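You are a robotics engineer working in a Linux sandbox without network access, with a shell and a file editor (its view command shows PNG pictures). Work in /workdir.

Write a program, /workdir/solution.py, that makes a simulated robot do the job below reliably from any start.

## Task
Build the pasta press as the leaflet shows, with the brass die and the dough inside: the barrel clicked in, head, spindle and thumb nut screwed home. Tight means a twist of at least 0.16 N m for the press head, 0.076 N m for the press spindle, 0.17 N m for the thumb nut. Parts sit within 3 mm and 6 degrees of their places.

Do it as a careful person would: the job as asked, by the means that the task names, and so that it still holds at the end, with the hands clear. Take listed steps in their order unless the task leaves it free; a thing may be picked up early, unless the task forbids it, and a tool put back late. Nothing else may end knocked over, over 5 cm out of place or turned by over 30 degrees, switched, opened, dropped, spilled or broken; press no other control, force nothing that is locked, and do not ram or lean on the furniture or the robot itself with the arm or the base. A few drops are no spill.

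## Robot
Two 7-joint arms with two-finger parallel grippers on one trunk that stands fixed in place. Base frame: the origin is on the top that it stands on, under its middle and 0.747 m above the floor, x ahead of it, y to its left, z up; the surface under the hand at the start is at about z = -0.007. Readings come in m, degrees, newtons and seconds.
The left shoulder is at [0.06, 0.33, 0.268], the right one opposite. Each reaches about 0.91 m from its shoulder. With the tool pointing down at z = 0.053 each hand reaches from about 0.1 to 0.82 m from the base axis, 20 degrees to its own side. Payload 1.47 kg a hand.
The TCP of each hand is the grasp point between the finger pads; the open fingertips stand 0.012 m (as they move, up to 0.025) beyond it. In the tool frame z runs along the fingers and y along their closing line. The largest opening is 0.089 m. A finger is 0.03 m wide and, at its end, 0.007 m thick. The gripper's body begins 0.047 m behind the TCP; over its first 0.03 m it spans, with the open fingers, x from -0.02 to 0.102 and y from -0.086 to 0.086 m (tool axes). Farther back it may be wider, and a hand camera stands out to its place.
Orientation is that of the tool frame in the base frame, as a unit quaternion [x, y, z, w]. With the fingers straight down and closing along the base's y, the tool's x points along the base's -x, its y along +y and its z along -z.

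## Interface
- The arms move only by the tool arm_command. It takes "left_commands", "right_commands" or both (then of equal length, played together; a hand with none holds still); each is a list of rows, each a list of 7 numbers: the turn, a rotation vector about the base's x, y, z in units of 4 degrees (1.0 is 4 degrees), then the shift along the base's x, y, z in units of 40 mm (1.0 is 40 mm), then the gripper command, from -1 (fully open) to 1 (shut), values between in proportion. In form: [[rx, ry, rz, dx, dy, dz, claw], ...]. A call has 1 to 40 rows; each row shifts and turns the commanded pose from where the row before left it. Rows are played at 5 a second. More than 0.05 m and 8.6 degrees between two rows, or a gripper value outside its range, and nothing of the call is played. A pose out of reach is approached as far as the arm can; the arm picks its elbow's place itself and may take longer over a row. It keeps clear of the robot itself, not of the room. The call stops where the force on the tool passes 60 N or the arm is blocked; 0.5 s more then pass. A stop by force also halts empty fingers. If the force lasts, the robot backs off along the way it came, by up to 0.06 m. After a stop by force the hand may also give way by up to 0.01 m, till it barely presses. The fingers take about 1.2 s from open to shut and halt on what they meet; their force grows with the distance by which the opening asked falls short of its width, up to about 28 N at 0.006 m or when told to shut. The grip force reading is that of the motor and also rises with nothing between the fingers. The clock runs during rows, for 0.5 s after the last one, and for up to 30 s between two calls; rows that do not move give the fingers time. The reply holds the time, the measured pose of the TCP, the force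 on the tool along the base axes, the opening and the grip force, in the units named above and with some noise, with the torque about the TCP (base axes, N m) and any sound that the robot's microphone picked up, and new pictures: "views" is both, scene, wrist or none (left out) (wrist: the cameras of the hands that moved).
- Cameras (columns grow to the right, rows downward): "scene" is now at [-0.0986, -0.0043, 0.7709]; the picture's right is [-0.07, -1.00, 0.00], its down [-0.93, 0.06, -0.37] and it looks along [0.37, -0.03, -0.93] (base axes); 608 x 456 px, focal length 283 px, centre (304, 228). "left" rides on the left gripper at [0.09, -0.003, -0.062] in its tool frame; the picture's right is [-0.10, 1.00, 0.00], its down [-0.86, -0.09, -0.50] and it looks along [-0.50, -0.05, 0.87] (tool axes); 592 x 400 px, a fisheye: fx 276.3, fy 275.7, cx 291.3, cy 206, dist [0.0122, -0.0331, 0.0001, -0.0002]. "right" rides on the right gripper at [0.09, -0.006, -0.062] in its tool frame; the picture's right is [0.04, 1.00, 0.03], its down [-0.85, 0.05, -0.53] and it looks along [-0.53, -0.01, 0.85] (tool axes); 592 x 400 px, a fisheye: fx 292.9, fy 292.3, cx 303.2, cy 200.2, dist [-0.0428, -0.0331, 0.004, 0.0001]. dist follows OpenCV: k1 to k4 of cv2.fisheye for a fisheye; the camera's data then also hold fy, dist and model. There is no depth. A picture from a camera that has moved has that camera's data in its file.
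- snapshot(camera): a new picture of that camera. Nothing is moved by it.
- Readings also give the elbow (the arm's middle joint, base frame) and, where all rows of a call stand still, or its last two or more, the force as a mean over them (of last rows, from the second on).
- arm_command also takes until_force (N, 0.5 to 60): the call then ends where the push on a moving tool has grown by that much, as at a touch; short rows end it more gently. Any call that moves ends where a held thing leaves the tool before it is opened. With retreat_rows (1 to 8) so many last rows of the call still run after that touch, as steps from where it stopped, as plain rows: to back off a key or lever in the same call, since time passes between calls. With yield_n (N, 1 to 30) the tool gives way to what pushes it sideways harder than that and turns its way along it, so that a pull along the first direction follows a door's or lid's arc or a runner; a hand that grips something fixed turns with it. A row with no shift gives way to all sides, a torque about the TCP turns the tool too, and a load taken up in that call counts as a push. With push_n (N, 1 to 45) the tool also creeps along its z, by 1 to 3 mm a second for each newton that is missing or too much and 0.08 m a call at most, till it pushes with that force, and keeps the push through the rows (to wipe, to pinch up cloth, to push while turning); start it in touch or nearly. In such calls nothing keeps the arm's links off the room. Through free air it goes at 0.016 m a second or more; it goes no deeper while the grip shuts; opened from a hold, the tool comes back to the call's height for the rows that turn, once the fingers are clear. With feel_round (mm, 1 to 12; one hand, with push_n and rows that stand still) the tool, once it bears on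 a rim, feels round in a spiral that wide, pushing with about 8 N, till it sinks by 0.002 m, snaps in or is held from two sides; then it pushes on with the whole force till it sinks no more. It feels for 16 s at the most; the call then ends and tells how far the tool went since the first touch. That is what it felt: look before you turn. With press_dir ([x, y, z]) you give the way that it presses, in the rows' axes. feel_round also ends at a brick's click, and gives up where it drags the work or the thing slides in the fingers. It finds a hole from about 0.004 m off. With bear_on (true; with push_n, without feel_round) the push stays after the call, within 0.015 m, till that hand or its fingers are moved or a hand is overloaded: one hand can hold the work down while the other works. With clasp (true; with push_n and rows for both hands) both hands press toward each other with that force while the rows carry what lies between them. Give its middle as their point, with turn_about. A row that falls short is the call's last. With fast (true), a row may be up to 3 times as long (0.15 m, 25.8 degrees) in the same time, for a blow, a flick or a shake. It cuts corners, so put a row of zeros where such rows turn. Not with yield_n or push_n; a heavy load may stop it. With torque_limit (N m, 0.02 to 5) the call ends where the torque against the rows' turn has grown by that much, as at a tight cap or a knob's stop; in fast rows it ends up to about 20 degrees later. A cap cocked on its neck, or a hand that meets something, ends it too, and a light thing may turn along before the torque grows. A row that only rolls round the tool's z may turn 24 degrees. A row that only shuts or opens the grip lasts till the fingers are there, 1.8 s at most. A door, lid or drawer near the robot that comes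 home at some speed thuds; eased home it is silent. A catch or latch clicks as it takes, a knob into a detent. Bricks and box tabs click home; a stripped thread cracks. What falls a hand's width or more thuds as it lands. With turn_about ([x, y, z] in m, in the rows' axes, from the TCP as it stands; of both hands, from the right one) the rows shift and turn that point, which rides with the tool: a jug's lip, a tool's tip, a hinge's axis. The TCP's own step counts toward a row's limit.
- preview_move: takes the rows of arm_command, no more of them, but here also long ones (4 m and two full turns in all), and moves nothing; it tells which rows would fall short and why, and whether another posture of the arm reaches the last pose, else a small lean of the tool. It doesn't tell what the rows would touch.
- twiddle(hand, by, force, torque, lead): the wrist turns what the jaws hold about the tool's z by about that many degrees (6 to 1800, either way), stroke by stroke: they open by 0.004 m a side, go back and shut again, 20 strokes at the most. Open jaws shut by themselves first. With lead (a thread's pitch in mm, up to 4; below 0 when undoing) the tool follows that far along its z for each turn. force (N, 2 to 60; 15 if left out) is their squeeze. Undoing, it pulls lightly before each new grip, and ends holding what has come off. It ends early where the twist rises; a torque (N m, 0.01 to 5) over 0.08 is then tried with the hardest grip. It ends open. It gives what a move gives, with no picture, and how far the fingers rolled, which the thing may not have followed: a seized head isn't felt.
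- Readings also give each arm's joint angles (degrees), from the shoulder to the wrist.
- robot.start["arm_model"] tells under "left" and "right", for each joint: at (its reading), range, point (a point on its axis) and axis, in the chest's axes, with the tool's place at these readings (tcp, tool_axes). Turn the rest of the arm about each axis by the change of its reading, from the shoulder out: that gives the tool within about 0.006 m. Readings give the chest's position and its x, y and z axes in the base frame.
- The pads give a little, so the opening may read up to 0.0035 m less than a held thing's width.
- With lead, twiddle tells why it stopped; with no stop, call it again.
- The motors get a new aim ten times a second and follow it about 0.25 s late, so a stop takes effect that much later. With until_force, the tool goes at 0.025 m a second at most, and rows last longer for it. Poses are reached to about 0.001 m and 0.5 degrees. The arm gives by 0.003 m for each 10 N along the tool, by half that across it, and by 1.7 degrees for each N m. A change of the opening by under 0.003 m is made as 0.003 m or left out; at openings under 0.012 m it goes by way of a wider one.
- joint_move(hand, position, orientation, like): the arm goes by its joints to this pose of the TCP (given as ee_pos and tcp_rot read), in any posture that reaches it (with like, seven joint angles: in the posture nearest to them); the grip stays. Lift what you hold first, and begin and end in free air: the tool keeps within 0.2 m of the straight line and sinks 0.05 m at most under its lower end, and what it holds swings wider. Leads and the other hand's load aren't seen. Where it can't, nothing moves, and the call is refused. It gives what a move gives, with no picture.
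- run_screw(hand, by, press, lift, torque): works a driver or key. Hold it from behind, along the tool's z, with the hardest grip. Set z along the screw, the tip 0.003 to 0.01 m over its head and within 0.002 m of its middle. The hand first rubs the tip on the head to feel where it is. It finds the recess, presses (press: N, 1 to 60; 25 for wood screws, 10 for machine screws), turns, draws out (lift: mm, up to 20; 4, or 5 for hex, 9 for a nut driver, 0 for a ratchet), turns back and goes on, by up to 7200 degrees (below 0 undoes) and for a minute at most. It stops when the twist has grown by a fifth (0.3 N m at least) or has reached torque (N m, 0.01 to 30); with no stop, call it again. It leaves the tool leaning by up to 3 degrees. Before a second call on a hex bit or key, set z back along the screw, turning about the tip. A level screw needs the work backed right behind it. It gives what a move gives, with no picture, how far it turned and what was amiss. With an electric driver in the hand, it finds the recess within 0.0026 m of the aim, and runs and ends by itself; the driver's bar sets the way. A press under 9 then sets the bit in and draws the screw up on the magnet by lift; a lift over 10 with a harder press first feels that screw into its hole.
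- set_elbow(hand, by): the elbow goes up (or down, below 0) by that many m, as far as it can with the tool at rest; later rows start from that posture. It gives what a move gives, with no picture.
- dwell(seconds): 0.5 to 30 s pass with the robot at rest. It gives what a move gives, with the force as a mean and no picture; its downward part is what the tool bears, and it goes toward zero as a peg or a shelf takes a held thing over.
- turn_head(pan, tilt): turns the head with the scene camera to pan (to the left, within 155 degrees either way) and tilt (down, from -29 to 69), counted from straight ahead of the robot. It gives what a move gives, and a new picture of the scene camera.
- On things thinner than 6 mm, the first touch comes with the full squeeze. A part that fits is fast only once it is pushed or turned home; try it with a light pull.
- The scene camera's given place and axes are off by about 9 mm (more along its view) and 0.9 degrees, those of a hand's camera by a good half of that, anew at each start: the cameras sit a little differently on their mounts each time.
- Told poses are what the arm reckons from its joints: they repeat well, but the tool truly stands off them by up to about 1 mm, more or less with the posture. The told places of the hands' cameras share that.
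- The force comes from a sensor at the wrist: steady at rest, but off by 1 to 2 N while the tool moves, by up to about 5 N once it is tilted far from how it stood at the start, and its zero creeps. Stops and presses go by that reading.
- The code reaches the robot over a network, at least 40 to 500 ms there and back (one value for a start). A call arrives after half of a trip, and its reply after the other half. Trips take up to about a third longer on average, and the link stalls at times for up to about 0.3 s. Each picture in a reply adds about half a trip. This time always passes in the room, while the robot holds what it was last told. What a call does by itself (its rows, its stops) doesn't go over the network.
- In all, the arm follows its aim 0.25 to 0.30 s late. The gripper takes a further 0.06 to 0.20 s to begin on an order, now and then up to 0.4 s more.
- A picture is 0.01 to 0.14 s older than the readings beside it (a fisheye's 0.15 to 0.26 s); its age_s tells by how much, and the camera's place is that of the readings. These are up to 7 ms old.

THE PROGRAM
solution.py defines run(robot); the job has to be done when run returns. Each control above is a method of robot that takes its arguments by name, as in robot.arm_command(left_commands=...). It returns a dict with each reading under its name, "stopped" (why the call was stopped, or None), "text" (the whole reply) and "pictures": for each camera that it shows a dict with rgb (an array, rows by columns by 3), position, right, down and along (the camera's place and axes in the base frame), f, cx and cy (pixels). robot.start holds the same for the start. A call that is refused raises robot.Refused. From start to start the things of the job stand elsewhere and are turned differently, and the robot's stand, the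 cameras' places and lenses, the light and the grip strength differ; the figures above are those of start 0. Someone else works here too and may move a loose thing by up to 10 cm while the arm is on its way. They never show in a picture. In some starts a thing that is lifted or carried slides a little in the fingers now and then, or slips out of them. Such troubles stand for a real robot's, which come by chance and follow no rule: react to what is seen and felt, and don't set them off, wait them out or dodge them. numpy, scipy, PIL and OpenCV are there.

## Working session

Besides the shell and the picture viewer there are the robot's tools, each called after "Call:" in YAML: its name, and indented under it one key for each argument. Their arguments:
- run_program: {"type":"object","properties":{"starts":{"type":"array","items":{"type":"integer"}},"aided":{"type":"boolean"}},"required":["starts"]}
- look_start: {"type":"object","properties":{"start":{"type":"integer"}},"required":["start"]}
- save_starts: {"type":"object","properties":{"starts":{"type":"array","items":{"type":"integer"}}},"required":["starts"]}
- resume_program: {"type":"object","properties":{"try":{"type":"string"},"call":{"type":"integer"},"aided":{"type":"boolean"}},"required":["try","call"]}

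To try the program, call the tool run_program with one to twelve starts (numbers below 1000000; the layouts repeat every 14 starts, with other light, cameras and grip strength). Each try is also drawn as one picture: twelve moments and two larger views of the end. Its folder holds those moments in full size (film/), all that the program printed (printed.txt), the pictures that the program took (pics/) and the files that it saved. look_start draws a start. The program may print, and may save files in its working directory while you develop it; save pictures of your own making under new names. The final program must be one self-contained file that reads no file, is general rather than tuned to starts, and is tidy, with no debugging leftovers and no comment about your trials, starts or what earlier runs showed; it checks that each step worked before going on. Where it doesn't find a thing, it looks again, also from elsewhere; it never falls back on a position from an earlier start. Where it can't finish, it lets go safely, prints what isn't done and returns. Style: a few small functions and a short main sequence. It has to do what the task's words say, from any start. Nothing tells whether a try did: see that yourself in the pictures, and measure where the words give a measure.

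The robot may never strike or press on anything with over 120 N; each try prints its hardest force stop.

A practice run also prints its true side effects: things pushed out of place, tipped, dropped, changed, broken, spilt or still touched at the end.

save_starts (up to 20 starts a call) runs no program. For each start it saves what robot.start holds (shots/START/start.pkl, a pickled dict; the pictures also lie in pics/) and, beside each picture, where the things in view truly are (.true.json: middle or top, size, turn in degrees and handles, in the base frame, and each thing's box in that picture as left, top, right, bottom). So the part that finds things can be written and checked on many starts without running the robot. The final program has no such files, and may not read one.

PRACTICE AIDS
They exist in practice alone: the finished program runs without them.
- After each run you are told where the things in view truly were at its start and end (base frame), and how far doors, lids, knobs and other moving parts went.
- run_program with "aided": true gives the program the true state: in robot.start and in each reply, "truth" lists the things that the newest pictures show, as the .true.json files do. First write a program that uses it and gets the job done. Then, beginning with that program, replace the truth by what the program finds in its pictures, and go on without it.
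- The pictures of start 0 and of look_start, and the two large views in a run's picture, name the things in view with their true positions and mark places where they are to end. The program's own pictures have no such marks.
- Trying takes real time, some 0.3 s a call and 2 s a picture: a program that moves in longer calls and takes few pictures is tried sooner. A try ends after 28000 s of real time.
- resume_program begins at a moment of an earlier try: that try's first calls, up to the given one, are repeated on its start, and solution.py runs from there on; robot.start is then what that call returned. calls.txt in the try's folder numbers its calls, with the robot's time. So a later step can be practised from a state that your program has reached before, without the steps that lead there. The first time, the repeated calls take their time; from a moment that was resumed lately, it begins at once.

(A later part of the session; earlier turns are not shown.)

View /workdir/tmp/m0.png

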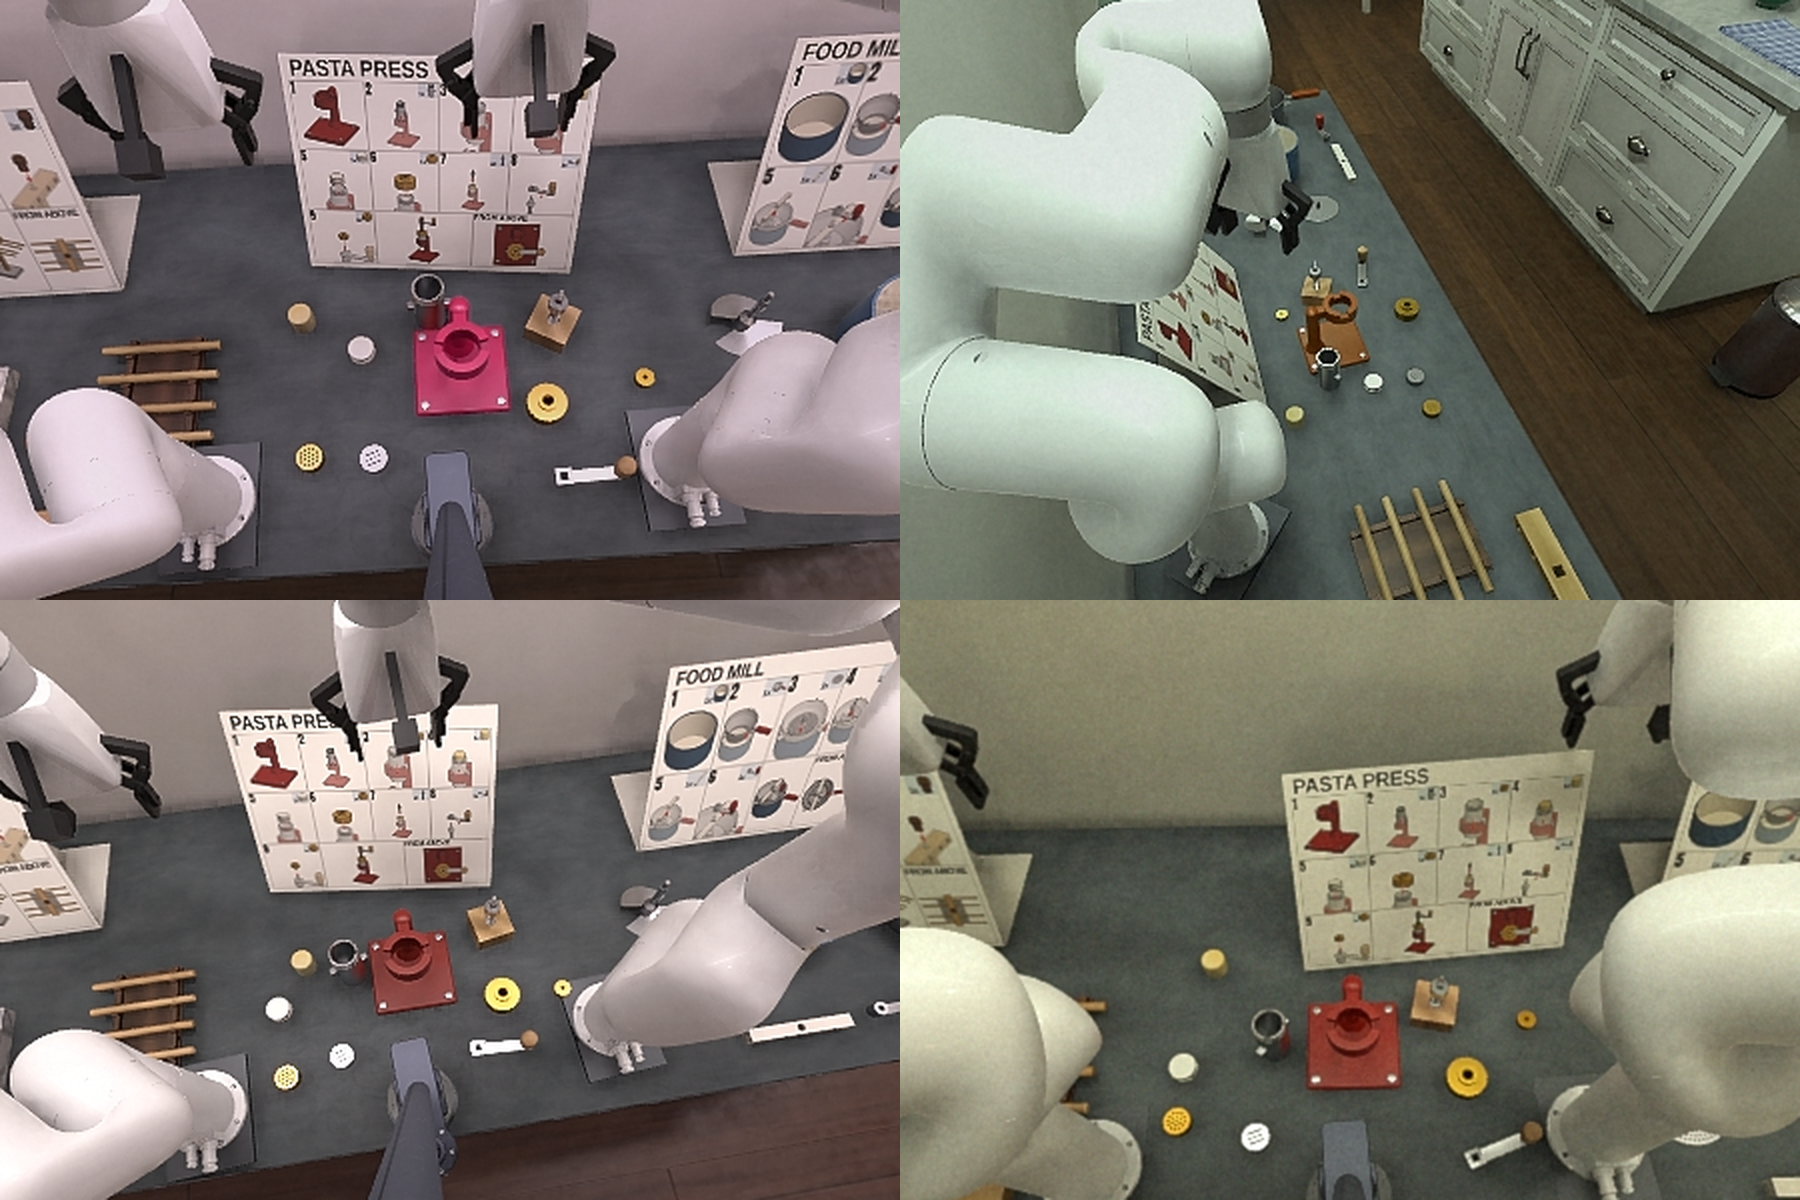

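View /workdir/tmp/m4.png

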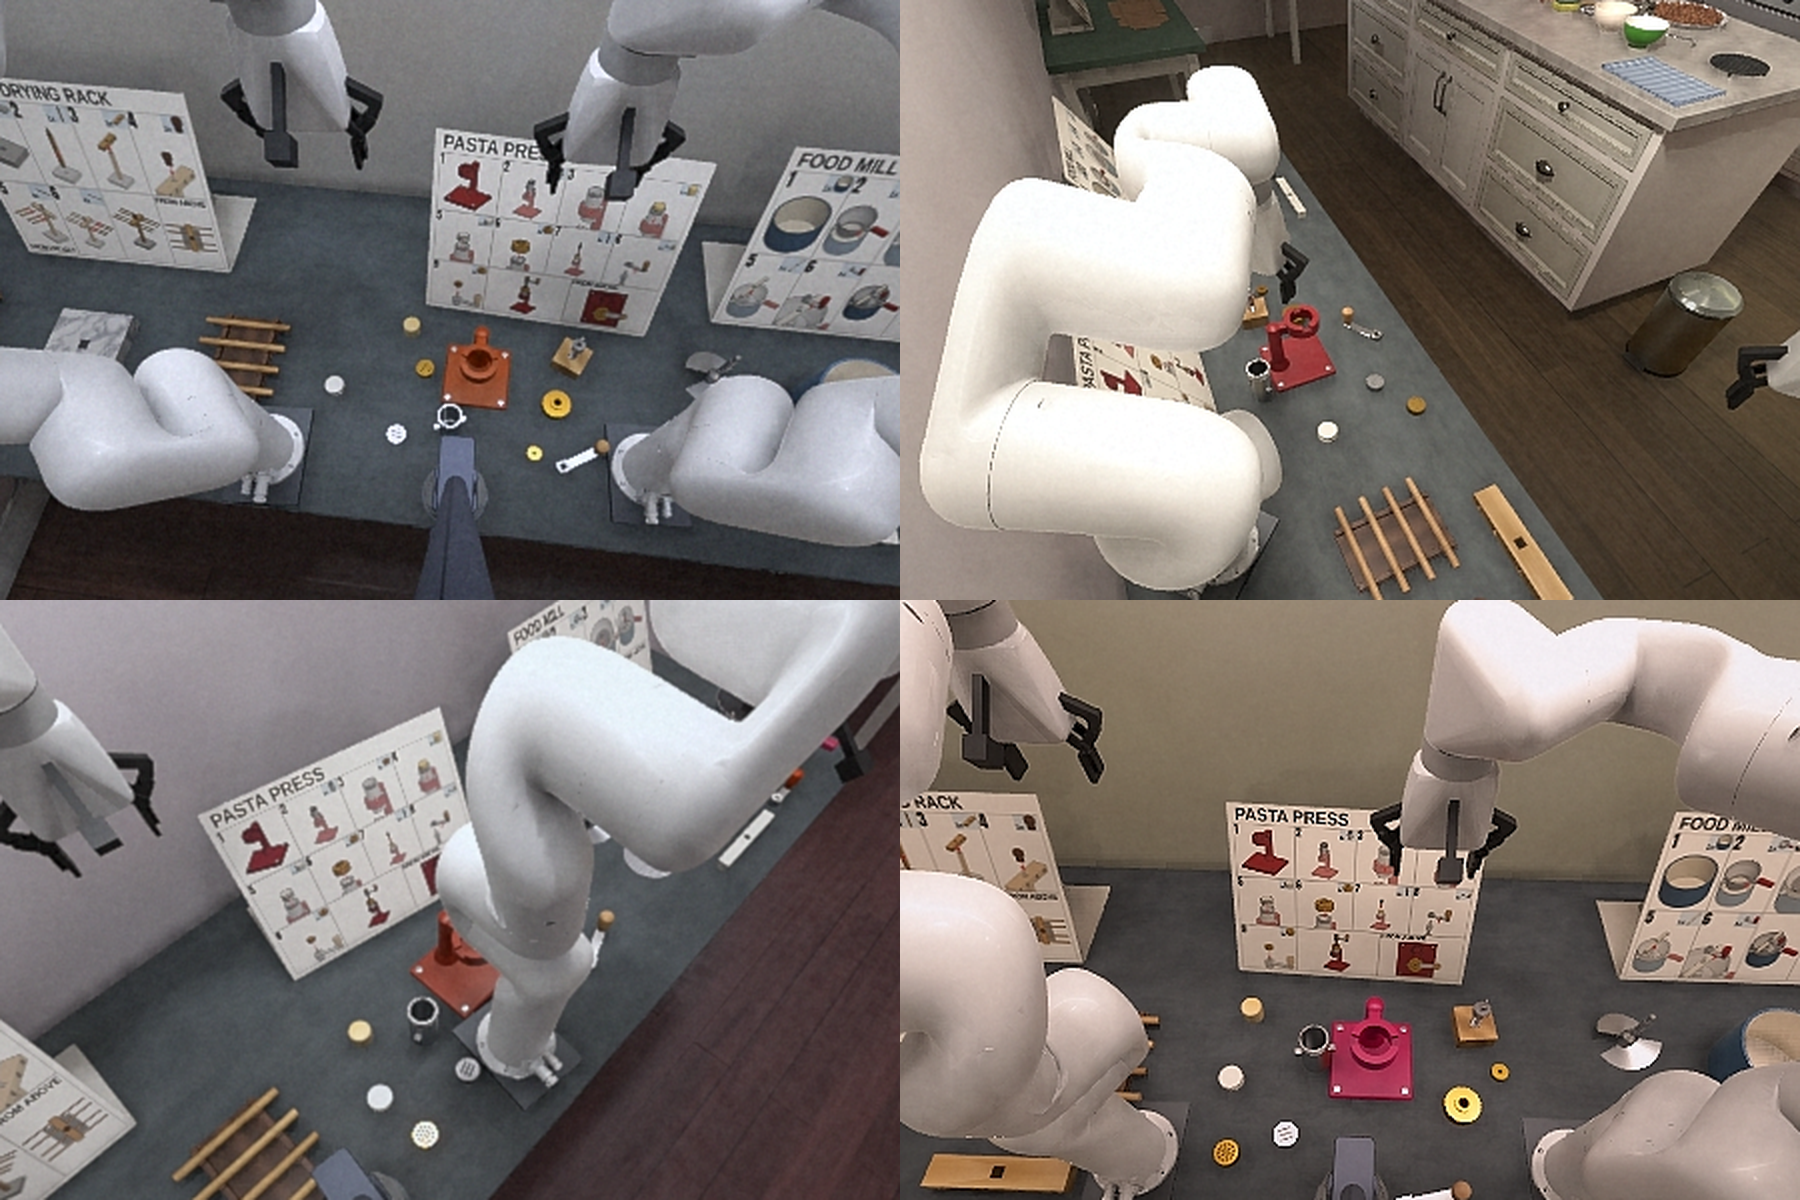

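View /workdir/tmp/m8.png

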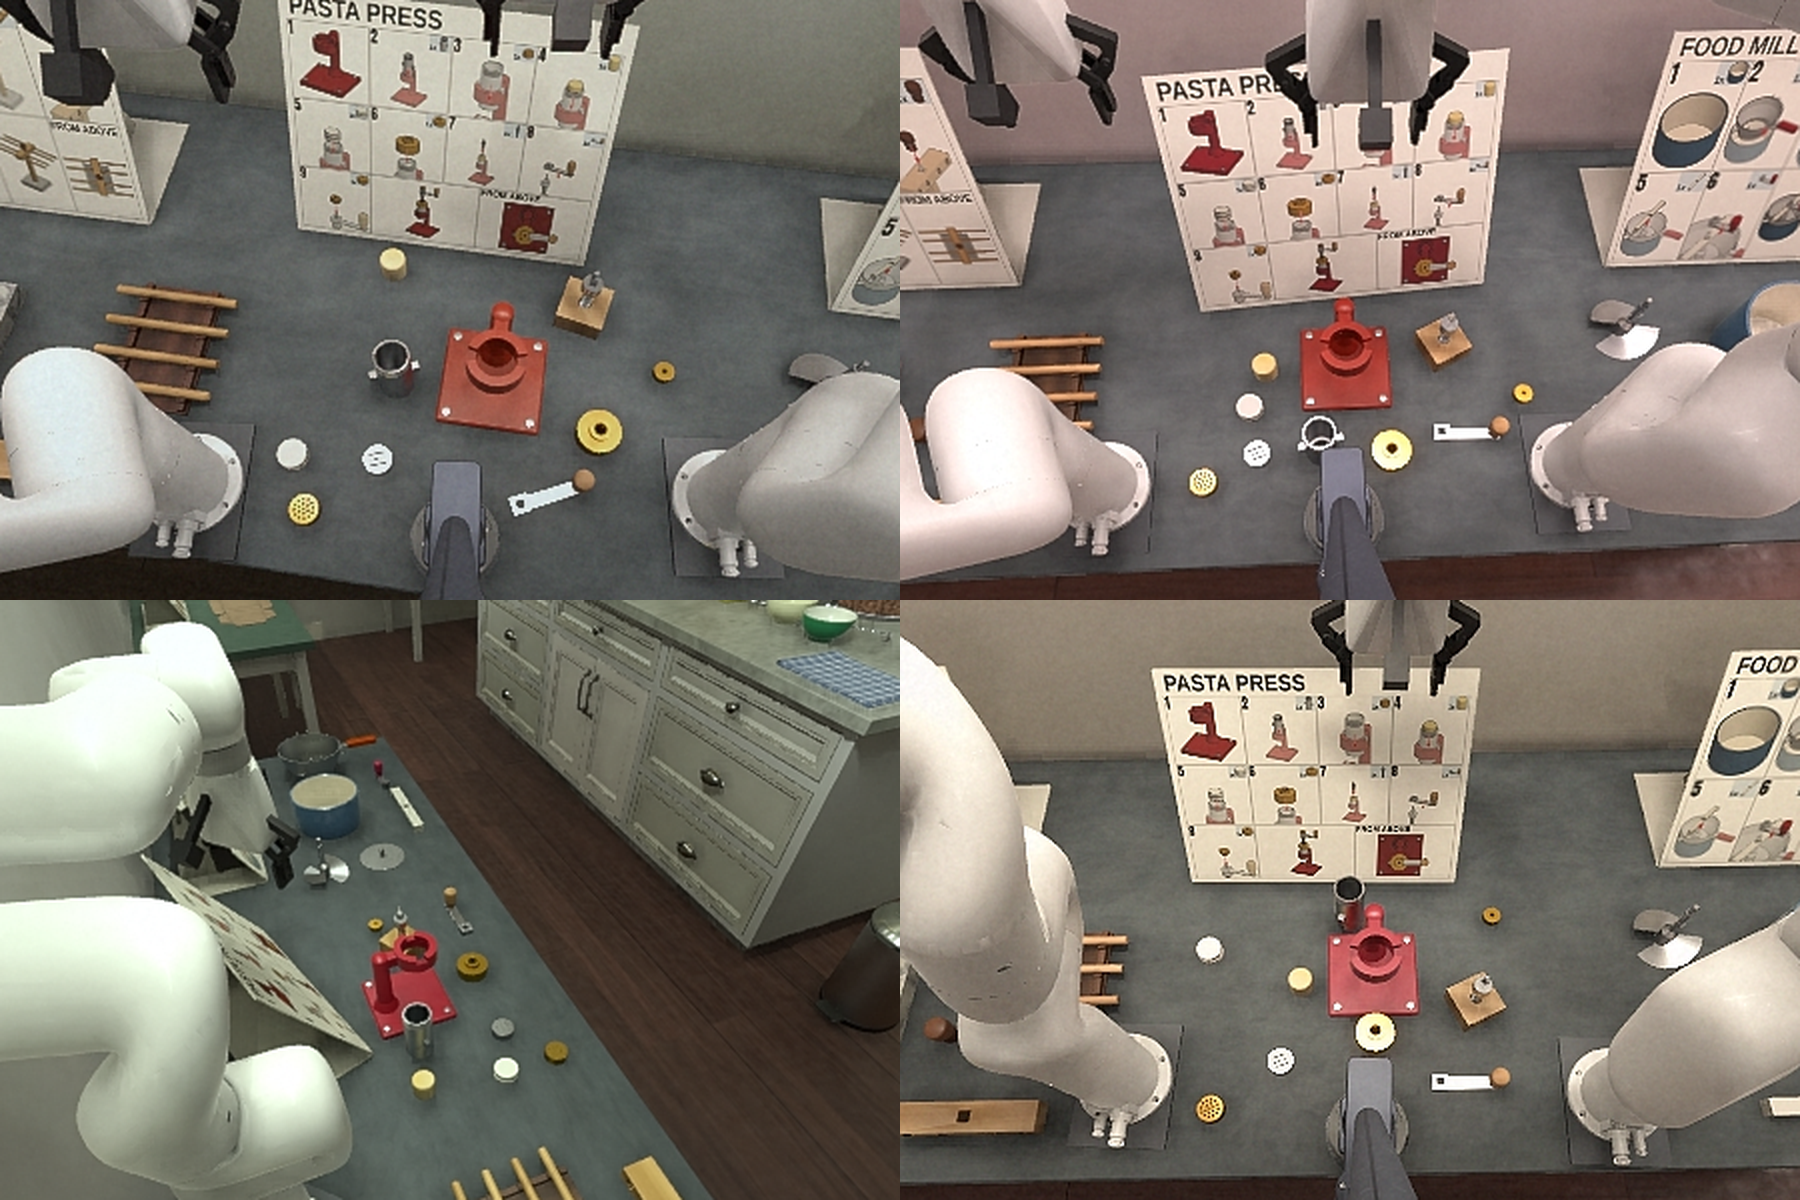

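View /workdir/tmp/m12.png

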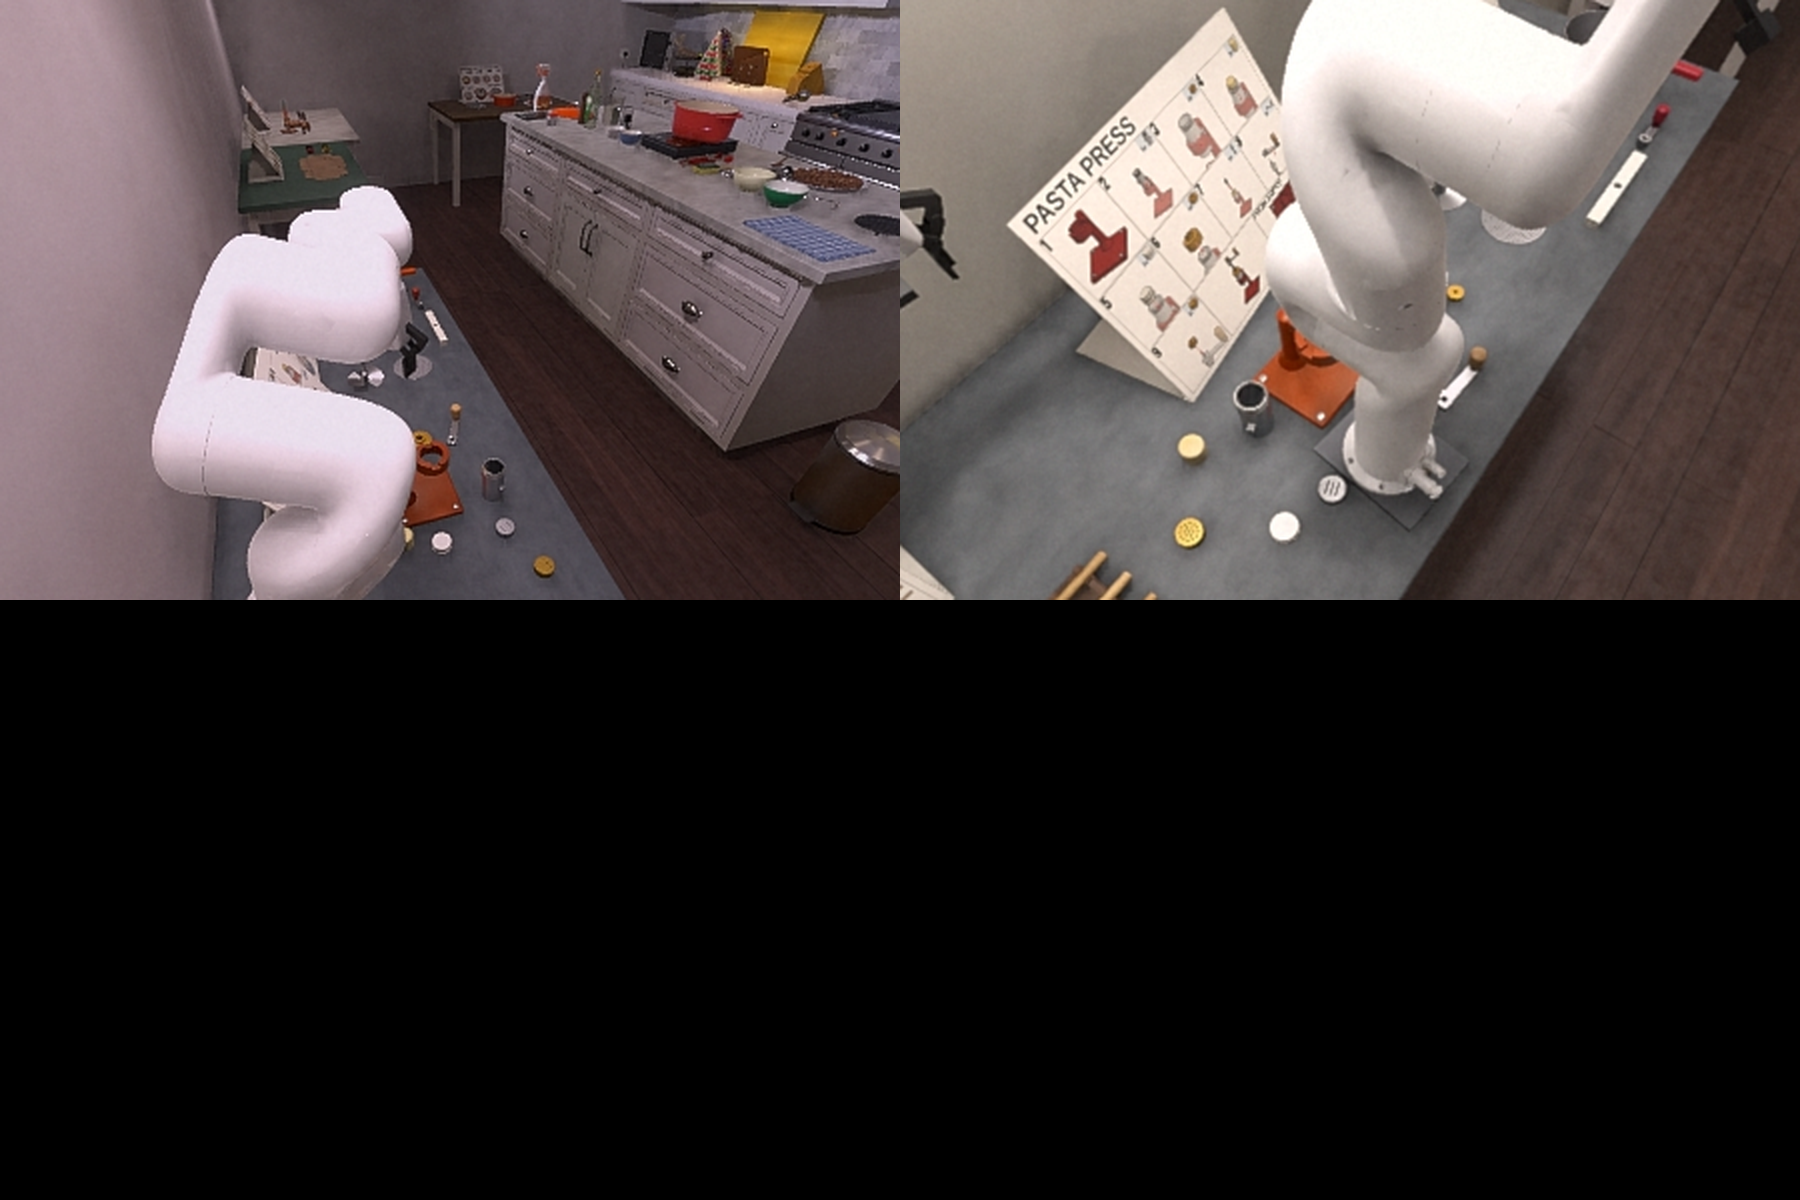

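```bash
cd /workdir; python3 -c "
import pickle,json
import numpy as np
np.set_printoptions(precision=4,suppress=True,linewidth=200)
for i in range(14):
    s=pickle.load(open(f'shots/{i}/start.pkl','rb'))
    print('--',i,s['chest position'],s['head pan, tilt'], s['chest axes'][0])
    for h in ['left','right']:
        print(h,s[h+'_ee_pos'],s[h+'_tcp_rot'],s[h+'_joint angles'],s['arm_model'][h]['point'][0], s[h+'_gripper_width'])
    for k,v in s['pictures'].items(): print('  ',k,v['position'],v['along'],v['f'],v['cx'],v['cy'],v.get('dist'),v['rgb'].shape)
"
```

```text
-- 0 [0.0001, 0.0001, 0.2681] [-4.0, 68.1] [1.0, 0.0005, 0.0]
left [0.3271, 0.2157, 0.3565] [0.001, 1.0, 0.001, 0.001] [63.7, -42.0, -25.8, 127.0, -17.0, 92.0, -136.7] [0.06, 0.33, 0.0] 0.0888
right [0.3769, -0.1066, 0.3188] [0.0, 1.0, 0.0, 0.0] [53.3, -18.6, -15.4, 120.1, -5.0, 77.8, -140.3] [0.06, -0.33, 0.0] 0.0888
   scene [-0.0986 -0.0043  0.7709] [ 0.3716 -0.026  -0.928 ] 283.4 304.0 228.0 None (456, 608, 3)
   right [ 0.2863 -0.1116  0.383 ] [ 0.5331 -0.0087 -0.846 ] 292.9 303.2 200.2 [-0.0428 -0.0331  0.004   0.0001] (400, 592, 3)
   left [0.2379 0.2129 0.4193] [ 0.5011 -0.0483 -0.8641] 276.3 291.3 206.0 [ 0.0122 -0.0331  0.0001 -0.0002] (400, 592, 3)
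-- 1 [-0.0003, 0.0003, 0.2682] [26.6, 56.2] [1.0, 0.0009, 0.0]
left [0.367, 0.4001, 0.3465] [-0.001, 1.0, 0.0, 0.0] [-41.7, -34.3, 20.5, 126.1, 11.4, 86.6, 154.8] [0.06, 0.33, 0.0] 0.0888
right [0.4337, -0.3293, 0.3468] [0.0, 1.0, 0.0, -0.001] [68.9, -37.0, -49.0, 116.0, -27.0, 90.3, -153.8] [0.06, -0.33, 0.0] 0.0888
   scene [-0.0906  0.0351  0.7855] [ 0.4968  0.2493 -0.8313] 251.7 304.0 228.0 None (456, 608, 3)
   right [ 0.3472 -0.3293  0.4138] [ 0.4651 -0.0328 -0.8846] 319.8 294.7 207.6 [-0.0679 -0.0288  0.0017  0.0003] (400, 592, 3)
   left [0.2754 0.3986 0.4079] [ 0.523   0.043  -0.8513] 321.6 289.5 205.4 [-0.0698 -0.0164  0.0025  0.0006] (400, 592, 3)
-- 2 [0.0001, 0.0001, 0.2679] [-13.9, 70.0] [1.0, 0.0005, 0.0]
left [0.3692, 0.2799, 0.3087] [-0.001, 1.0, 0.0, 0.0] [45.4, -37.5, -26.6, 132.7, -16.0, 82.1, -153.9] [0.06, 0.33, 0.0] 0.0888
right [0.3857, -0.0689, 0.3215] [0.0, 1.0, 0.0, 0.0] [38.8, -12.1, -0.1, 114.4, 0.0, 77.7, -141.3] [0.06, -0.33, 0.0] 0.0888
   scene [-0.103  -0.0141  0.769 ] [ 0.3325 -0.082  -0.9395] 239.6 304.0 228.0 None (456, 608, 3)
   right [ 0.2944 -0.0651  0.3852] [ 0.5138 -0.0284 -0.8575] 293.6 299.5 198.5 [-0.0357 -0.0292 -0.     -0.0001] (400, 592, 3)
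   left [0.2811 0.2809 0.3707] [ 0.5196 -0.0502 -0.853 ] 315.9 298.9 196.3 [-0.0439 -0.0402  0.0013 -0.    ] (400, 592, 3)
-- 3 [0.0002, 0.0001, 0.2681] [-3.8, 63.8] [1.0, 0.0, 0.0]
left [0.3947, 0.4116, 0.3277] [0.0, 1.0, 0.0, 0.001] [-56.7, -32.5, 32.3, 125.1, 16.8, 83.5, 149.3] [0.06, 0.33, 0.0] 0.0888
right [0.434, -0.3299, 0.3272] [0.0, 1.0, 0.001, 0.0] [-59.2, -32.1, 45.0, 120.0, 22.3, 84.4, 158.8] [0.06, -0.33, 0.0] 0.0888
   scene [-0.0923 -0.0045  0.7758] [ 0.4403 -0.0295 -0.8974] 291.1 304.0 228.0 None (456, 608, 3)
   right [ 0.342  -0.3349  0.3943] [ 0.5359 -0.0502 -0.8428] 288.1 303.4 204.5 [-0.039  -0.0221  0.0029 -0.0002] (400, 592, 3)
   left [0.3038 0.4113 0.3878] [ 0.5043 -0.0367 -0.8627] 300.9 293.4 207.8 [-0.0487 -0.0311  0.0026  0.0004] (400, 592, 3)
-- 4 [-0.0, 0.0, 0.268] [3.1, 69.0] [1.0, 0.0, 0.0]
left [0.3454, 0.1838, 0.3697] [0.0, 1.0, -0.001, 0.0] [51.1, -31.6, -16.8, 121.2, -8.7, 89.3, -143.3] [0.06, 0.33, 0.0] 0.0888
right [0.3596, -0.1548, 0.3288] [0.0, 1.0, 0.0, 0.0] [61.5, -28.6, -24.0, 124.7, -11.4, 82.0, -138.3] [0.06, -0.33, 0.0] 0.0888
   scene [-0.0999  0.0033  0.77  ] [ 0.3578  0.0196 -0.9336] 226.6 304.0 228.0 None (456, 608, 3)
   right [ 0.2706 -0.1484  0.3933] [ 0.4537 -0.0247 -0.8908] 282.7 278.2 195.9 [ 0.0061 -0.0331  0.0022  0.0001] (400, 592, 3)
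   left [0.2551 0.1904 0.433 ] [ 0.4599 -0.0181 -0.8878] 310.8 296.7 193.4 [-0.0447 -0.0269  0.0043  0.    ] (400, 592, 3)
-- 5 [-0.0003, -0.0, 0.2679] [23.9, 54.4] [1.0, 0.0008, 0.0]
left [0.3707, 0.3835, 0.3029] [0.0, 1.0, -0.002, -0.002] [-50.8, -38.4, 30.2, 132.9, 18.6, 82.2, 150.9] [0.06, 0.33, 0.0] 0.0888
right [0.4337, -0.3296, 0.3039] [0.0, 1.0, 0.0, -0.001] [70.8, -40.4, -52.3, 122.9, -31.0, 85.5, -151.0] [0.06, -0.33, 0.0] 0.0888
   scene [-0.0871  0.0325  0.788 ] [ 0.5314  0.2363 -0.8135] 230.8 304.0 228.0 None (456, 608, 3)
   right [ 0.3433 -0.3287  0.3651] [ 0.5677 -0.0458 -0.8219] 288.1 295.8 200.8 [-0.0106 -0.0232  0.0033  0.0002] (400, 592, 3)
   left [0.2796 0.382  0.3688] [ 0.5134 -0.0111 -0.8581] 306.4 296.3 190.7 [-0.0458 -0.0233  0.0042  0.0003] (400, 592, 3)
-- 6 [-0.0001, -0.0002, 0.2682] [-39.9, 62.7] [1.0, 0.0001, 0.0]
left [0.4622, -0.0199, 0.3316] [0.0, 1.0, 0.0, 0.0] [28.9, 11.3, 13.9, 86.4, -2.7, 82.7, -137.2] [0.06, 0.33, 0.0] 0.0888
right [0.0685, -0.7301, 0.2884] [-0.001, 1.0, 0.002, -0.002] [-86.0, -14.9, -2.4, 122.4, -0.9, 72.7, 91.9] [0.06, -0.33, 0.0] 0.0888
   scene [-0.1067 -0.0446  0.7772] [ 0.3524 -0.2947 -0.8882] 261.1 304.0 228.0 None (456, 608, 3)
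   right [-0.0187 -0.7316  0.3495] [ 0.4585 -0.0597 -0.8867] 287.6 310.1 201.2 [-0.0426 -0.0206  0.0019  0.0004] (400, 592, 3)
   left [ 0.3714 -0.0197  0.3917] [ 0.4528 -0.0345 -0.8909] 305.7 295.7 204.1 [-0.0188 -0.0273  0.0017 -0.0004] (400, 592, 3)
-- 7 [0.0001, 0.0, 0.2681] [1.7, 61.3] [1.0, 0.0001, 0.0]
left [0.4462, 0.3921, 0.3768] [0.0, 1.0, 0.0, 0.0] [-57.6, -21.8, 38.2, 108.6, 13.2, 88.8, 158.3] [0.06, 0.33, 0.0] 0.0888
right [0.3809, -0.0873, 0.3009] [-0.003, 1.0, 0.0, 0.0] [45.3, -15.0, -7.3, 120.4, -1.9, 74.6, -141.5] [0.06, -0.33, 0.0] 0.0888
   scene [-0.0888  0.0022  0.7788] [ 0.4794  0.0146 -0.8775] 247.1 304.0 228.0 None (456, 608, 3)
   right [ 0.2953 -0.0836  0.3648] [ 0.4701  0.0557 -0.8809] 287.1 301.5 203.6 [-0.0108 -0.025   0.0034 -0.0001] (400, 592, 3)
   left [0.3598 0.3963 0.4384] [ 0.5456 -0.0393 -0.8371] 286.4 279.8 194.1 [-0.0324 -0.0278  0.0035  0.0005] (400, 592, 3)
-- 8 [-0.0001, 0.0, 0.2679] [2.3, 68.6] [1.0, -0.0004, 0.0]
left [0.3052, 0.2459, 0.3941] [0.0, 1.0, 0.001, -0.001] [65.7, -47.4, -24.9, 122.6, -18.5, 101.5, -135.5] [0.06, 0.33, 0.0] 0.0888
right [0.3856, -0.0699, 0.3742] [0.001, 1.0, 0.0, 0.0] [50.6, -11.6, -10.4, 105.0, -2.1, 86.3, -139.4] [0.06, -0.33, 0.0] 0.0888
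   scene [-0.0994  0.0025  0.7704] [ 0.364   0.0144 -0.9313] 310.1 304.0 228.0 None (456, 608, 3)
   right [ 0.2906 -0.0749  0.4401] [ 0.5856  0.0064 -0.8106] 326.0 301.5 197.0 [-0.0706 -0.023  -0.0003  0.0001] (400, 592, 3)
   left [0.22   0.2485 0.4564] [ 0.5764 -0.02   -0.8169] 293.9 292.0 207.9 [-0.0419 -0.0328  0.0019 -0.0002] (400, 592, 3)
-- 9 [-0.0001, 0.0001, 0.2681] [-2.8, 70.0] [1.0, 0.0, 0.0]
left [0.373, 0.2745, 0.3495] [0.0, 1.0, 0.001, -0.001] [67.0, -43.1, -37.0, 123.9, -24.4, 92.7, -143.0] [0.06, 0.33, 0.0] 0.0889
right [0.3187, -0.0331, 0.3666] [0.0, 1.0, 0.0, 0.0] [43.5, -16.0, 4.5, 110.6, 1.2, 85.4, -132.2] [0.06, -0.33, 0.0] 0.0889
   scene [-0.1014 -0.0029  0.769 ] [ 0.3415 -0.0168 -0.9397] 275.3 304.0 228.0 None (456, 608, 3)
   right [ 0.2338 -0.028   0.4292] [ 0.5867  0.0456 -0.8085] 316.9 291.1 203.4 [-0.0417 -0.0254  0.0021  0.0008] (400, 592, 3)
   left [0.2842 0.2708 0.4134] [ 0.5212  0.0031 -0.8534] 287.5 281.4 206.2 [-0.0218 -0.0239 -0.0007  0.0003] (400, 592, 3)
-- 10 [-0.0002, 0.0004, 0.2682] [22.3, 49.5] [1.0, 0.001, 0.0]
left [0.3976, 0.5234, 0.3274] [0.0, 1.0, 0.0, 0.0] [-43.5, -17.8, 11.7, 118.3, 3.6, 79.1, 147.0] [0.06, 0.33, 0.0] 0.0887
right [0.5496, -0.3295, 0.3275] [0.0, 1.0, 0.0, 0.0] [-103.1, -25.2, 86.6, 97.1, 25.3, 85.0, 160.9] [0.06, -0.33, 0.0] 0.0887
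   scene [-0.081   0.0327  0.7951] [ 0.6004  0.2464 -0.7608] 285.8 304.0 228.0 None (456, 608, 3)
   right [ 0.4557 -0.3233  0.3918] [ 0.5674 -0.0242 -0.8231] 286.7 297.1 188.0 [-0.0178 -0.0324  0.0071  0.0001] (400, 592, 3)
   left [0.308  0.5273 0.3867] [ 0.5173  0.0287 -0.8553] 319.3 288.5 195.3 [-0.0728 -0.0243  0.0019  0.0003] (400, 592, 3)
-- 11 [-0.0, 0.0001, 0.2679] [2.4, 69.0] [1.0, 0.0003, 0.0]
left [0.2533, 0.6806, 0.3006] [-0.001, 1.0, -0.001, -0.001] [-97.6, -18.2, 31.6, 120.5, 9.7, 75.4, 110.4] [0.06, 0.33, 0.0] 0.0888
right [0.4627, -0.0108, 0.2986] [0.0, 1.0, 0.0, 0.0] [26.8, 6.9, 12.4, 97.2, -1.6, 76.0, -140.5] [0.06, -0.33, 0.0] 0.0888
   scene [-0.0998  0.0025  0.7701] [ 0.3585  0.0152 -0.9334] 287.0 304.0 228.0 None (456, 608, 3)
   right [ 0.3706 -0.0128  0.3646] [ 0.562  -0.0484 -0.8257] 307.3 300.4 200.9 [-0.0298 -0.0199  0.0009  0.0002] (400, 592, 3)
   left [0.1649 0.6859 0.3606] [ 0.5263  0.0226 -0.85  ] 309.1 281.0 195.9 [-0.053  -0.0179  0.0009 -0.0001] (400, 592, 3)
-- 12 [-0.0003, 0.0005, 0.2681] [28.4, 41.8] [1.0, 0.001, 0.0]
left [0.446, 0.4689, 0.3201] [0.002, 1.0, 0.001, 0.0] [-78.2, -22.1, 48.9, 115.2, 16.6, 80.1, 145.4] [0.06, 0.33, 0.0] 0.0887
right [0.5501, -0.3302, 0.32] [0.001, 1.0, 0.0, 0.001] [105.3, -36.8, -81.1, 97.3, -36.3, 89.3, -153.1] [0.06, -0.33, 0.0] 0.0887
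   scene [-0.0784  0.0448  0.8071] [ 0.6559  0.3549 -0.6662] 236.2 304.0 228.0 None (456, 608, 3)
   right [ 0.4571 -0.3253  0.383 ] [ 0.5024  0.0048 -0.8647] 282.9 285.8 203.6 [-0.0228 -0.0273  0.004  -0.0009] (400, 592, 3)
   left [0.3556 0.4661 0.3834] [ 0.5536 -0.0032 -0.8328] 316.2 313.8 204.4 [-0.063  -0.0274  0.0025 -0.0003] (400, 592, 3)
-- 13 [0.0002, -0.0, 0.2678] [-48.3, 61.9] [1.0, 0.0002, 0.0]
left [0.4618, -0.0316, 0.2923] [0.0, 1.0, 0.0, 0.0] [29.1, 12.6, 14.7, 91.1, -3.2, 76.7, -135.8] [0.06, 0.33, 0.0] 0.0888
right [0.0682, -0.7305, 0.3505] [0.0, 1.0, 0.0, 0.0] [-85.0, -15.0, -3.3, 112.4, -0.8, 82.6, 92.0] [0.06, -0.33, 0.0] 0.0888
   scene [-0.1131 -0.0527  0.7781] [ 0.3133 -0.3519 -0.8821] 304.6 304.0 228.0 None (456, 608, 3)
   right [-0.0154 -0.7237  0.4116] [ 0.5377  0.0354 -0.8424] 301.1 291.4 203.4 [-0.0339 -0.0246 -0.0002  0.0004] (400, 592, 3)
   left [ 0.3751 -0.0374  0.3514] [ 0.4758  0.023  -0.8792] 297.1 292.1 203.5 [-0.0243 -0.0251  0.0014  0.0001] (400, 592, 3)
```

Call:
look_start:
  start: 8

```text
time: 0.0
left_ee_pos: [0.3052, 0.2459, 0.3941]
left_tcp_rot: [0.0, 1.0, 0.001, -0.001]
left_ft_force: [0.0, 0.0, 0.0]
left_torque: [0.0, 0.0, 0.0]
left_gripper_width: 0.0888
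left_finger_force: 0.0
left_joint angles: [65.7, -47.4, -24.9, 122.6, -18.5, 101.5, -135.5]
left_elbow: [0.0049, 0.5061, 0.5018]
right_ee_pos: [0.3856, -0.0699, 0.3742]
right_tcp_rot: [0.001, 1.0, 0.0, 0.0]
right_ft_force: [0.0, 0.0, 0.0]
right_torque: [0.0, 0.0, 0.0]
right_gripper_width: 0.0888
right_finger_force: 0.1
right_joint angles: [50.6, -11.6, -10.4, 105.0, -2.1, 86.3, -139.4]
right_elbow: [0.0621, -0.342, 0.5651]
chest position: [-0.0001, 0.0, 0.2679]
chest axes: [[1.0, -0.0004, 0.0], [0.0004, 1.0, 0.0], [0.0, 0.0, 1.0]]
head pan, tilt: [2.3, 68.6]
pictures: runs/002_start8/pics/000_scene.png, runs/002_start8/pics/000_right.png, runs/002_start8/pics/000_left.png
```

View /workdir/runs/002_start8/pics/000_scene.png

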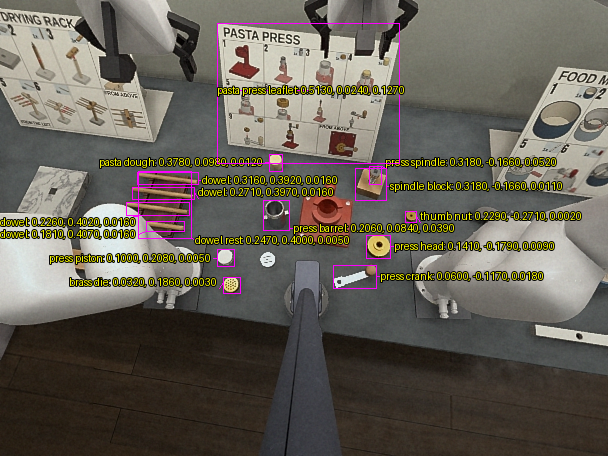

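```bash
cd /workdir; cat > solution.py <<'EOF'
import numpy as np, pickle
from scipy.spatial.transform import Rotation as Rot

def down(yaw, pitch=0):
    return Rot.from_euler('z', yaw, degrees=True) * Rot.from_euler('y', pitch, degrees=True) * Rot.from_quat([0, 1, 0, 0])

def run(robot):
    st = {'r': robot.start}
    log = []
    def go(h, p, R, claw=-1, **kw):
        r = st['r']
        p0 = np.array(r[h + '_ee_pos']); R0 = Rot.from_quat(r[h + '_tcp_rot'])
        d = np.array(p) - p0; w = np.degrees((R * R0.inv()).as_rotvec())
        n = int(max(np.linalg.norm(d) / 0.03, np.linalg.norm(w) / 7)) + 1
        rows = [list(w / 4 / n) + list(d / 0.04 / n) + [claw]] * n + [[0] * 6 + [claw]] * 2
        st['r'] = robot.arm_command(**{h + '_commands': rows}, **kw)
        print(st['r']['text'])
        log.append(st['r'])
    h = 'right'
    # leaflet at (0.513,0.024), facing -x
    for y in (0.14, 0.03, -0.09):
        for x, z in ((0.40, 0.28), (0.37, 0.20)):
            go(h, (x, y, z), down(-7, -25), views='wrist')
    go(h, (0.3, -0.03, 0.25), down(0, 0), views='wrist')
    go(h, (0.22, -0.03, 0.2), down(0, 0), views='both')
    print(robot.preview_move(right_commands=[[0,0,0,0,0,-2,-1]])['text'])
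    pickle.dump(log, open('log.pkl', 'wb'))
EOF
```

```text
(no output)
```

Call:
run_program:
  starts: [8]
  aided: true

```text
start 8: the program ran to its end; ended at 16 s after 9 calls; force stops 0; side effects: none; picture: runs/003_start8/film.png
truly, at the start (base frame, m): brass die middle [0.032, 0.186, 0.003], turned -112.0 degrees; pasta dough middle [0.378, 0.098, 0.012], turned -89.0 degrees; press piston middle [0.1, 0.208, 0.005], turned -108.0 degrees; press crank middle [0.06, -0.117, 0.018], turned -70.0 degrees; press barrel middle [0.206, 0.084, 0.039], turned -74.0 degrees; press head middle [0.141, -0.179, 0.009], turned -108.0 degrees; press spindle middle [0.318, -0.166, 0.052], turned -109.0 degrees; thumb nut middle [0.229, -0.271, 0.002], turned -110.0 degrees; pasta press leaflet middle [0.513, 0.024, 0.127], turned -97.0 degrees; spindle block middle [0.318, -0.166, 0.011], turned -109.0 degrees; dowel middle [0.316, 0.392, 0.016], turned 173.0 degrees; dowel middle [0.271, 0.397, 0.016], turned 173.0 degrees; dowel middle [0.226, 0.402, 0.016], turned 173.0 degrees; dowel rest middle [0.247, 0.4, 0.005], turned -97.0 degrees; dowel middle [0.181, 0.407, 0.016], turned 173.0 degrees
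truly, at the end (base frame, m): brass die middle [0.032, 0.186, 0.003], turned -112.0 degrees; pasta dough middle [0.378, 0.098, 0.012], turned -89.0 degrees; press piston middle [0.1, 0.208, 0.005], turned -108.0 degrees; press crank middle [0.06, -0.117, 0.018], turned -70.0 degrees; press barrel middle [0.206, 0.084, 0.039], turned -74.0 degrees; press head middle [0.141, -0.179, 0.009], turned -108.0 degrees; press spindle middle [0.318, -0.166, 0.052], turned -109.0 degrees; thumb nut middle [0.229, -0.271, 0.002], turned -110.0 degrees; spindle block middle [0.318, -0.166, 0.011], turned -109.0 degrees; steel die middle [0.097, 0.1, 0.003], turned -77.0 degrees; pasta press leaflet middle [0.513, 0.024, 0.127], turned -97.0 degrees; dowel middle [0.316, 0.392, 0.016], turned 173.0 degrees; dowel middle [0.271, 0.397, 0.016], turned 173.0 degrees; dowel middle [0.226, 0.402, 0.016], turned 173.0 degrees; dowel rest middle [0.247, 0.4, 0.005], turned -97.0 degrees; dowel middle [0.181, 0.407, 0.016], turned 173.0 degrees
-0.03, -0.01]
left_gripper_width: 0.0888
left_finger_force: 0.0
left_joint angles: [65.7, -47.3, -24.9, 122.6, -18.5, 101.5, -135.5]
left_elbow: [0.0049, 0.5061, 0.5018]
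right_ee_pos: [0.37, -0.0896, 0.2002]
right_tcp_rot: [0.059, 0.974, -0.013, 0.217]
right_ft_force: [0.2, -0.2, -0.1]
right_mean force: [0.06, 0.17, -0.29]
right_torque: [0.03, 0.02, 0.01]
right_gripper_width: 0.0888
right_finger_force: 0.1
right_joint angles: [51.2, -22.8, -5.2, 149.4, -33.5, 42.5, -104.0]
right_elbow: [0.0231, -0.3839, 0.5579]
right joints allow a turn about the tool's z of: [340.0, -80.0]
chest position: [-0.0001, 0.0, 0.2679]
chest axes: [[1.0, 0.0, 0.0], [0.0, 1.0, 0.0], [0.0, 0.0, 1.0]]
head pan, tilt: [2.3, 68.6]
time: 13.6
left_ee_pos: [0.3052, 0.246, 0.3941]
left_tcp_rot: [0.0, 1.0, 0.001, -0.001]
left_ft_force: [-0.2, -0.2, 0.0]
left_mean force: [-0.22, -0.14, 0.0]
left_torque: [0.03, -0.03, 0.0]
left_gripper_width: 0.0888
left_finger_force: 0.0
left_joint angles: [65.7, -47.3, -24.9, 122.6, -18.5, 101.5, -135.5]
left_elbow: [0.0049, 0.5061, 0.5018]
right_ee_pos: [0.2999, -0.03, 0.2502]
right_tcp_rot: [0.0, 1.0, 0.0, -0.002]
right_ft_force: [-0.3, 0.0, -0.3]
right_mean force: [-0.61, 0.09, -0.15]
right_torque: [0.0, -0.05, -0.01]
right_gripper_width: 0.0888
right_finger_force: 0.1
right_joint angles: [63.0, -17.5, -10.6, 130.8, -3.3, 66.5, -125.8]
right_elbow: [0.0511, -0.369, 0.563]
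right joints allow a turn about the tool's z of: [310.0, -50.0]
chest position: [-0.0001, 0.0, 0.2679]
chest axes: [[1.0, 0.0, 0.0], [0.0, 1.0, 0.0], [0.0, 0.0, 1.0]]
head pan, tilt: [2.3, 68.6]
time: 15.7
left_ee_pos: [0.3052, 0.2459, 0.3941]
left_tcp_rot: [0.0, 1.0, 0.001, -0.001]
left_ft_force: [-0.2, 0.0, -0.1]
left_mean force: [-0.21, -0.1, -0.05]
left_torque: [0.0, -0.04, 0.0]
left_gripper_width: 0.0888
left_finger_force: 0.1
left_joint angles: [65.7, -47.3, -24.9, 122.6, -18.5, 101.5, -135.5]
left_elbow: [0.0049, 0.5061, 0.5018]
right_ee_pos: [0.2204, -0.0304, 0.1999]
right_tcp_rot: [0.001, 1.0, 0.0, 0.0]
right_ft_force: [-0.2, 0.1, 0.0]
right_mean force: [-0.36, 0.09, -0.21]
right_torque: [-0.01, -0.02, 0.0]
right_gripper_width: 0.0888
right_finger_force: 0.1
right_joint angles: [65.9, -23.7, -3.8, 144.8, -1.8, 58.9, -116.6]
right_elbow: [0.035, -0.3952, 0.5571]
right joints allow a turn about the tool's z of: [340.0, -110.0]
chest position: [-0.0001, 0.0, 0.2679]
chest axes: [[1.0, 0.0, 0.0], [0.0, 1.0, 0.0], [0.0, 0.0, 1.0]]
head pan, tilt: [2.3, 68.6]
every row is in reach
```

```bash
cd /workdir; ls runs/003_start8 runs/003_start8/pics runs/003_start8/film; cat runs/003_start8/calls.txt | cut -c1-200; cat > tmp/mont.py <<'EOF'
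import sys
from PIL import Image
# usage: mont.py out cols scale rot files...
out,cols,sc,rot=sys.argv[1],int(sys.argv[2]),float(sys.argv[3]),int(sys.argv[4]); fs=sys.argv[5:]
from PIL import ImageDraw
ims=[]
for f in fs:
    im=Image.open(f).convert('RGB')
    if rot and 'scene' not in f: im=im.rotate(180)
    im=im.resize((int(im.width*sc),int(im.height*sc)),Image.LANCZOS)
    ImageDraw.Draw(im).text((3,3),f.split('/')[-1],fill=(255,255,0))
    ims.append(im)
w=max(i.width for i in ims);h=max(i.height for i in ims)
M=Image.new('RGB',(w*cols,h*((len(ims)+cols-1)//cols)))
for k,im in enumerate(ims): M.paste(im,(w*(k%cols),h*(k//cols)))
M.save(out)
EOF
cd runs/003_start8/pics; python3 /workdir/tmp/mont.py /workdir/tmp/a.png 2 1.5 1 $(ls *right.png | head -7 | tail -6)
```

```text
runs/003_start8:
calls.txt
film
film.png
log.pkl
pics
printed.txt
solution.py

runs/003_start8/film:
00_0s.png
01_0s.png
02_5s.png
03_5s.png
04_5s.png
05_12s.png
06_12s.png
07_16s.png
08_16s.png
09_16s.png
10_16s.png
11_16s.png

runs/003_start8/pics:
000_left.json
000_left.png
000_right.json
000_right.png
000_scene.json
000_scene.png
001_right.json
001_right.png
002_right.json
002_right.png
003_right.json
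003_right.png
005_right.json
005_right.png
006_right.json
006_right.png
007_right.json
007_right.png
009_right.json
009_right.png
010_right.json
010_right.png
010_scene.json
010_scene.png
1 2.4 s arm_command
2 3.5 s arm_command
3 5.4 s arm_command
4 7.4 s arm_command
5 9.7 s arm_command
6 11.5 s arm_command
7 13.6 s arm_command
8 15.7 s arm_command
9 16.1 s preview_move
```

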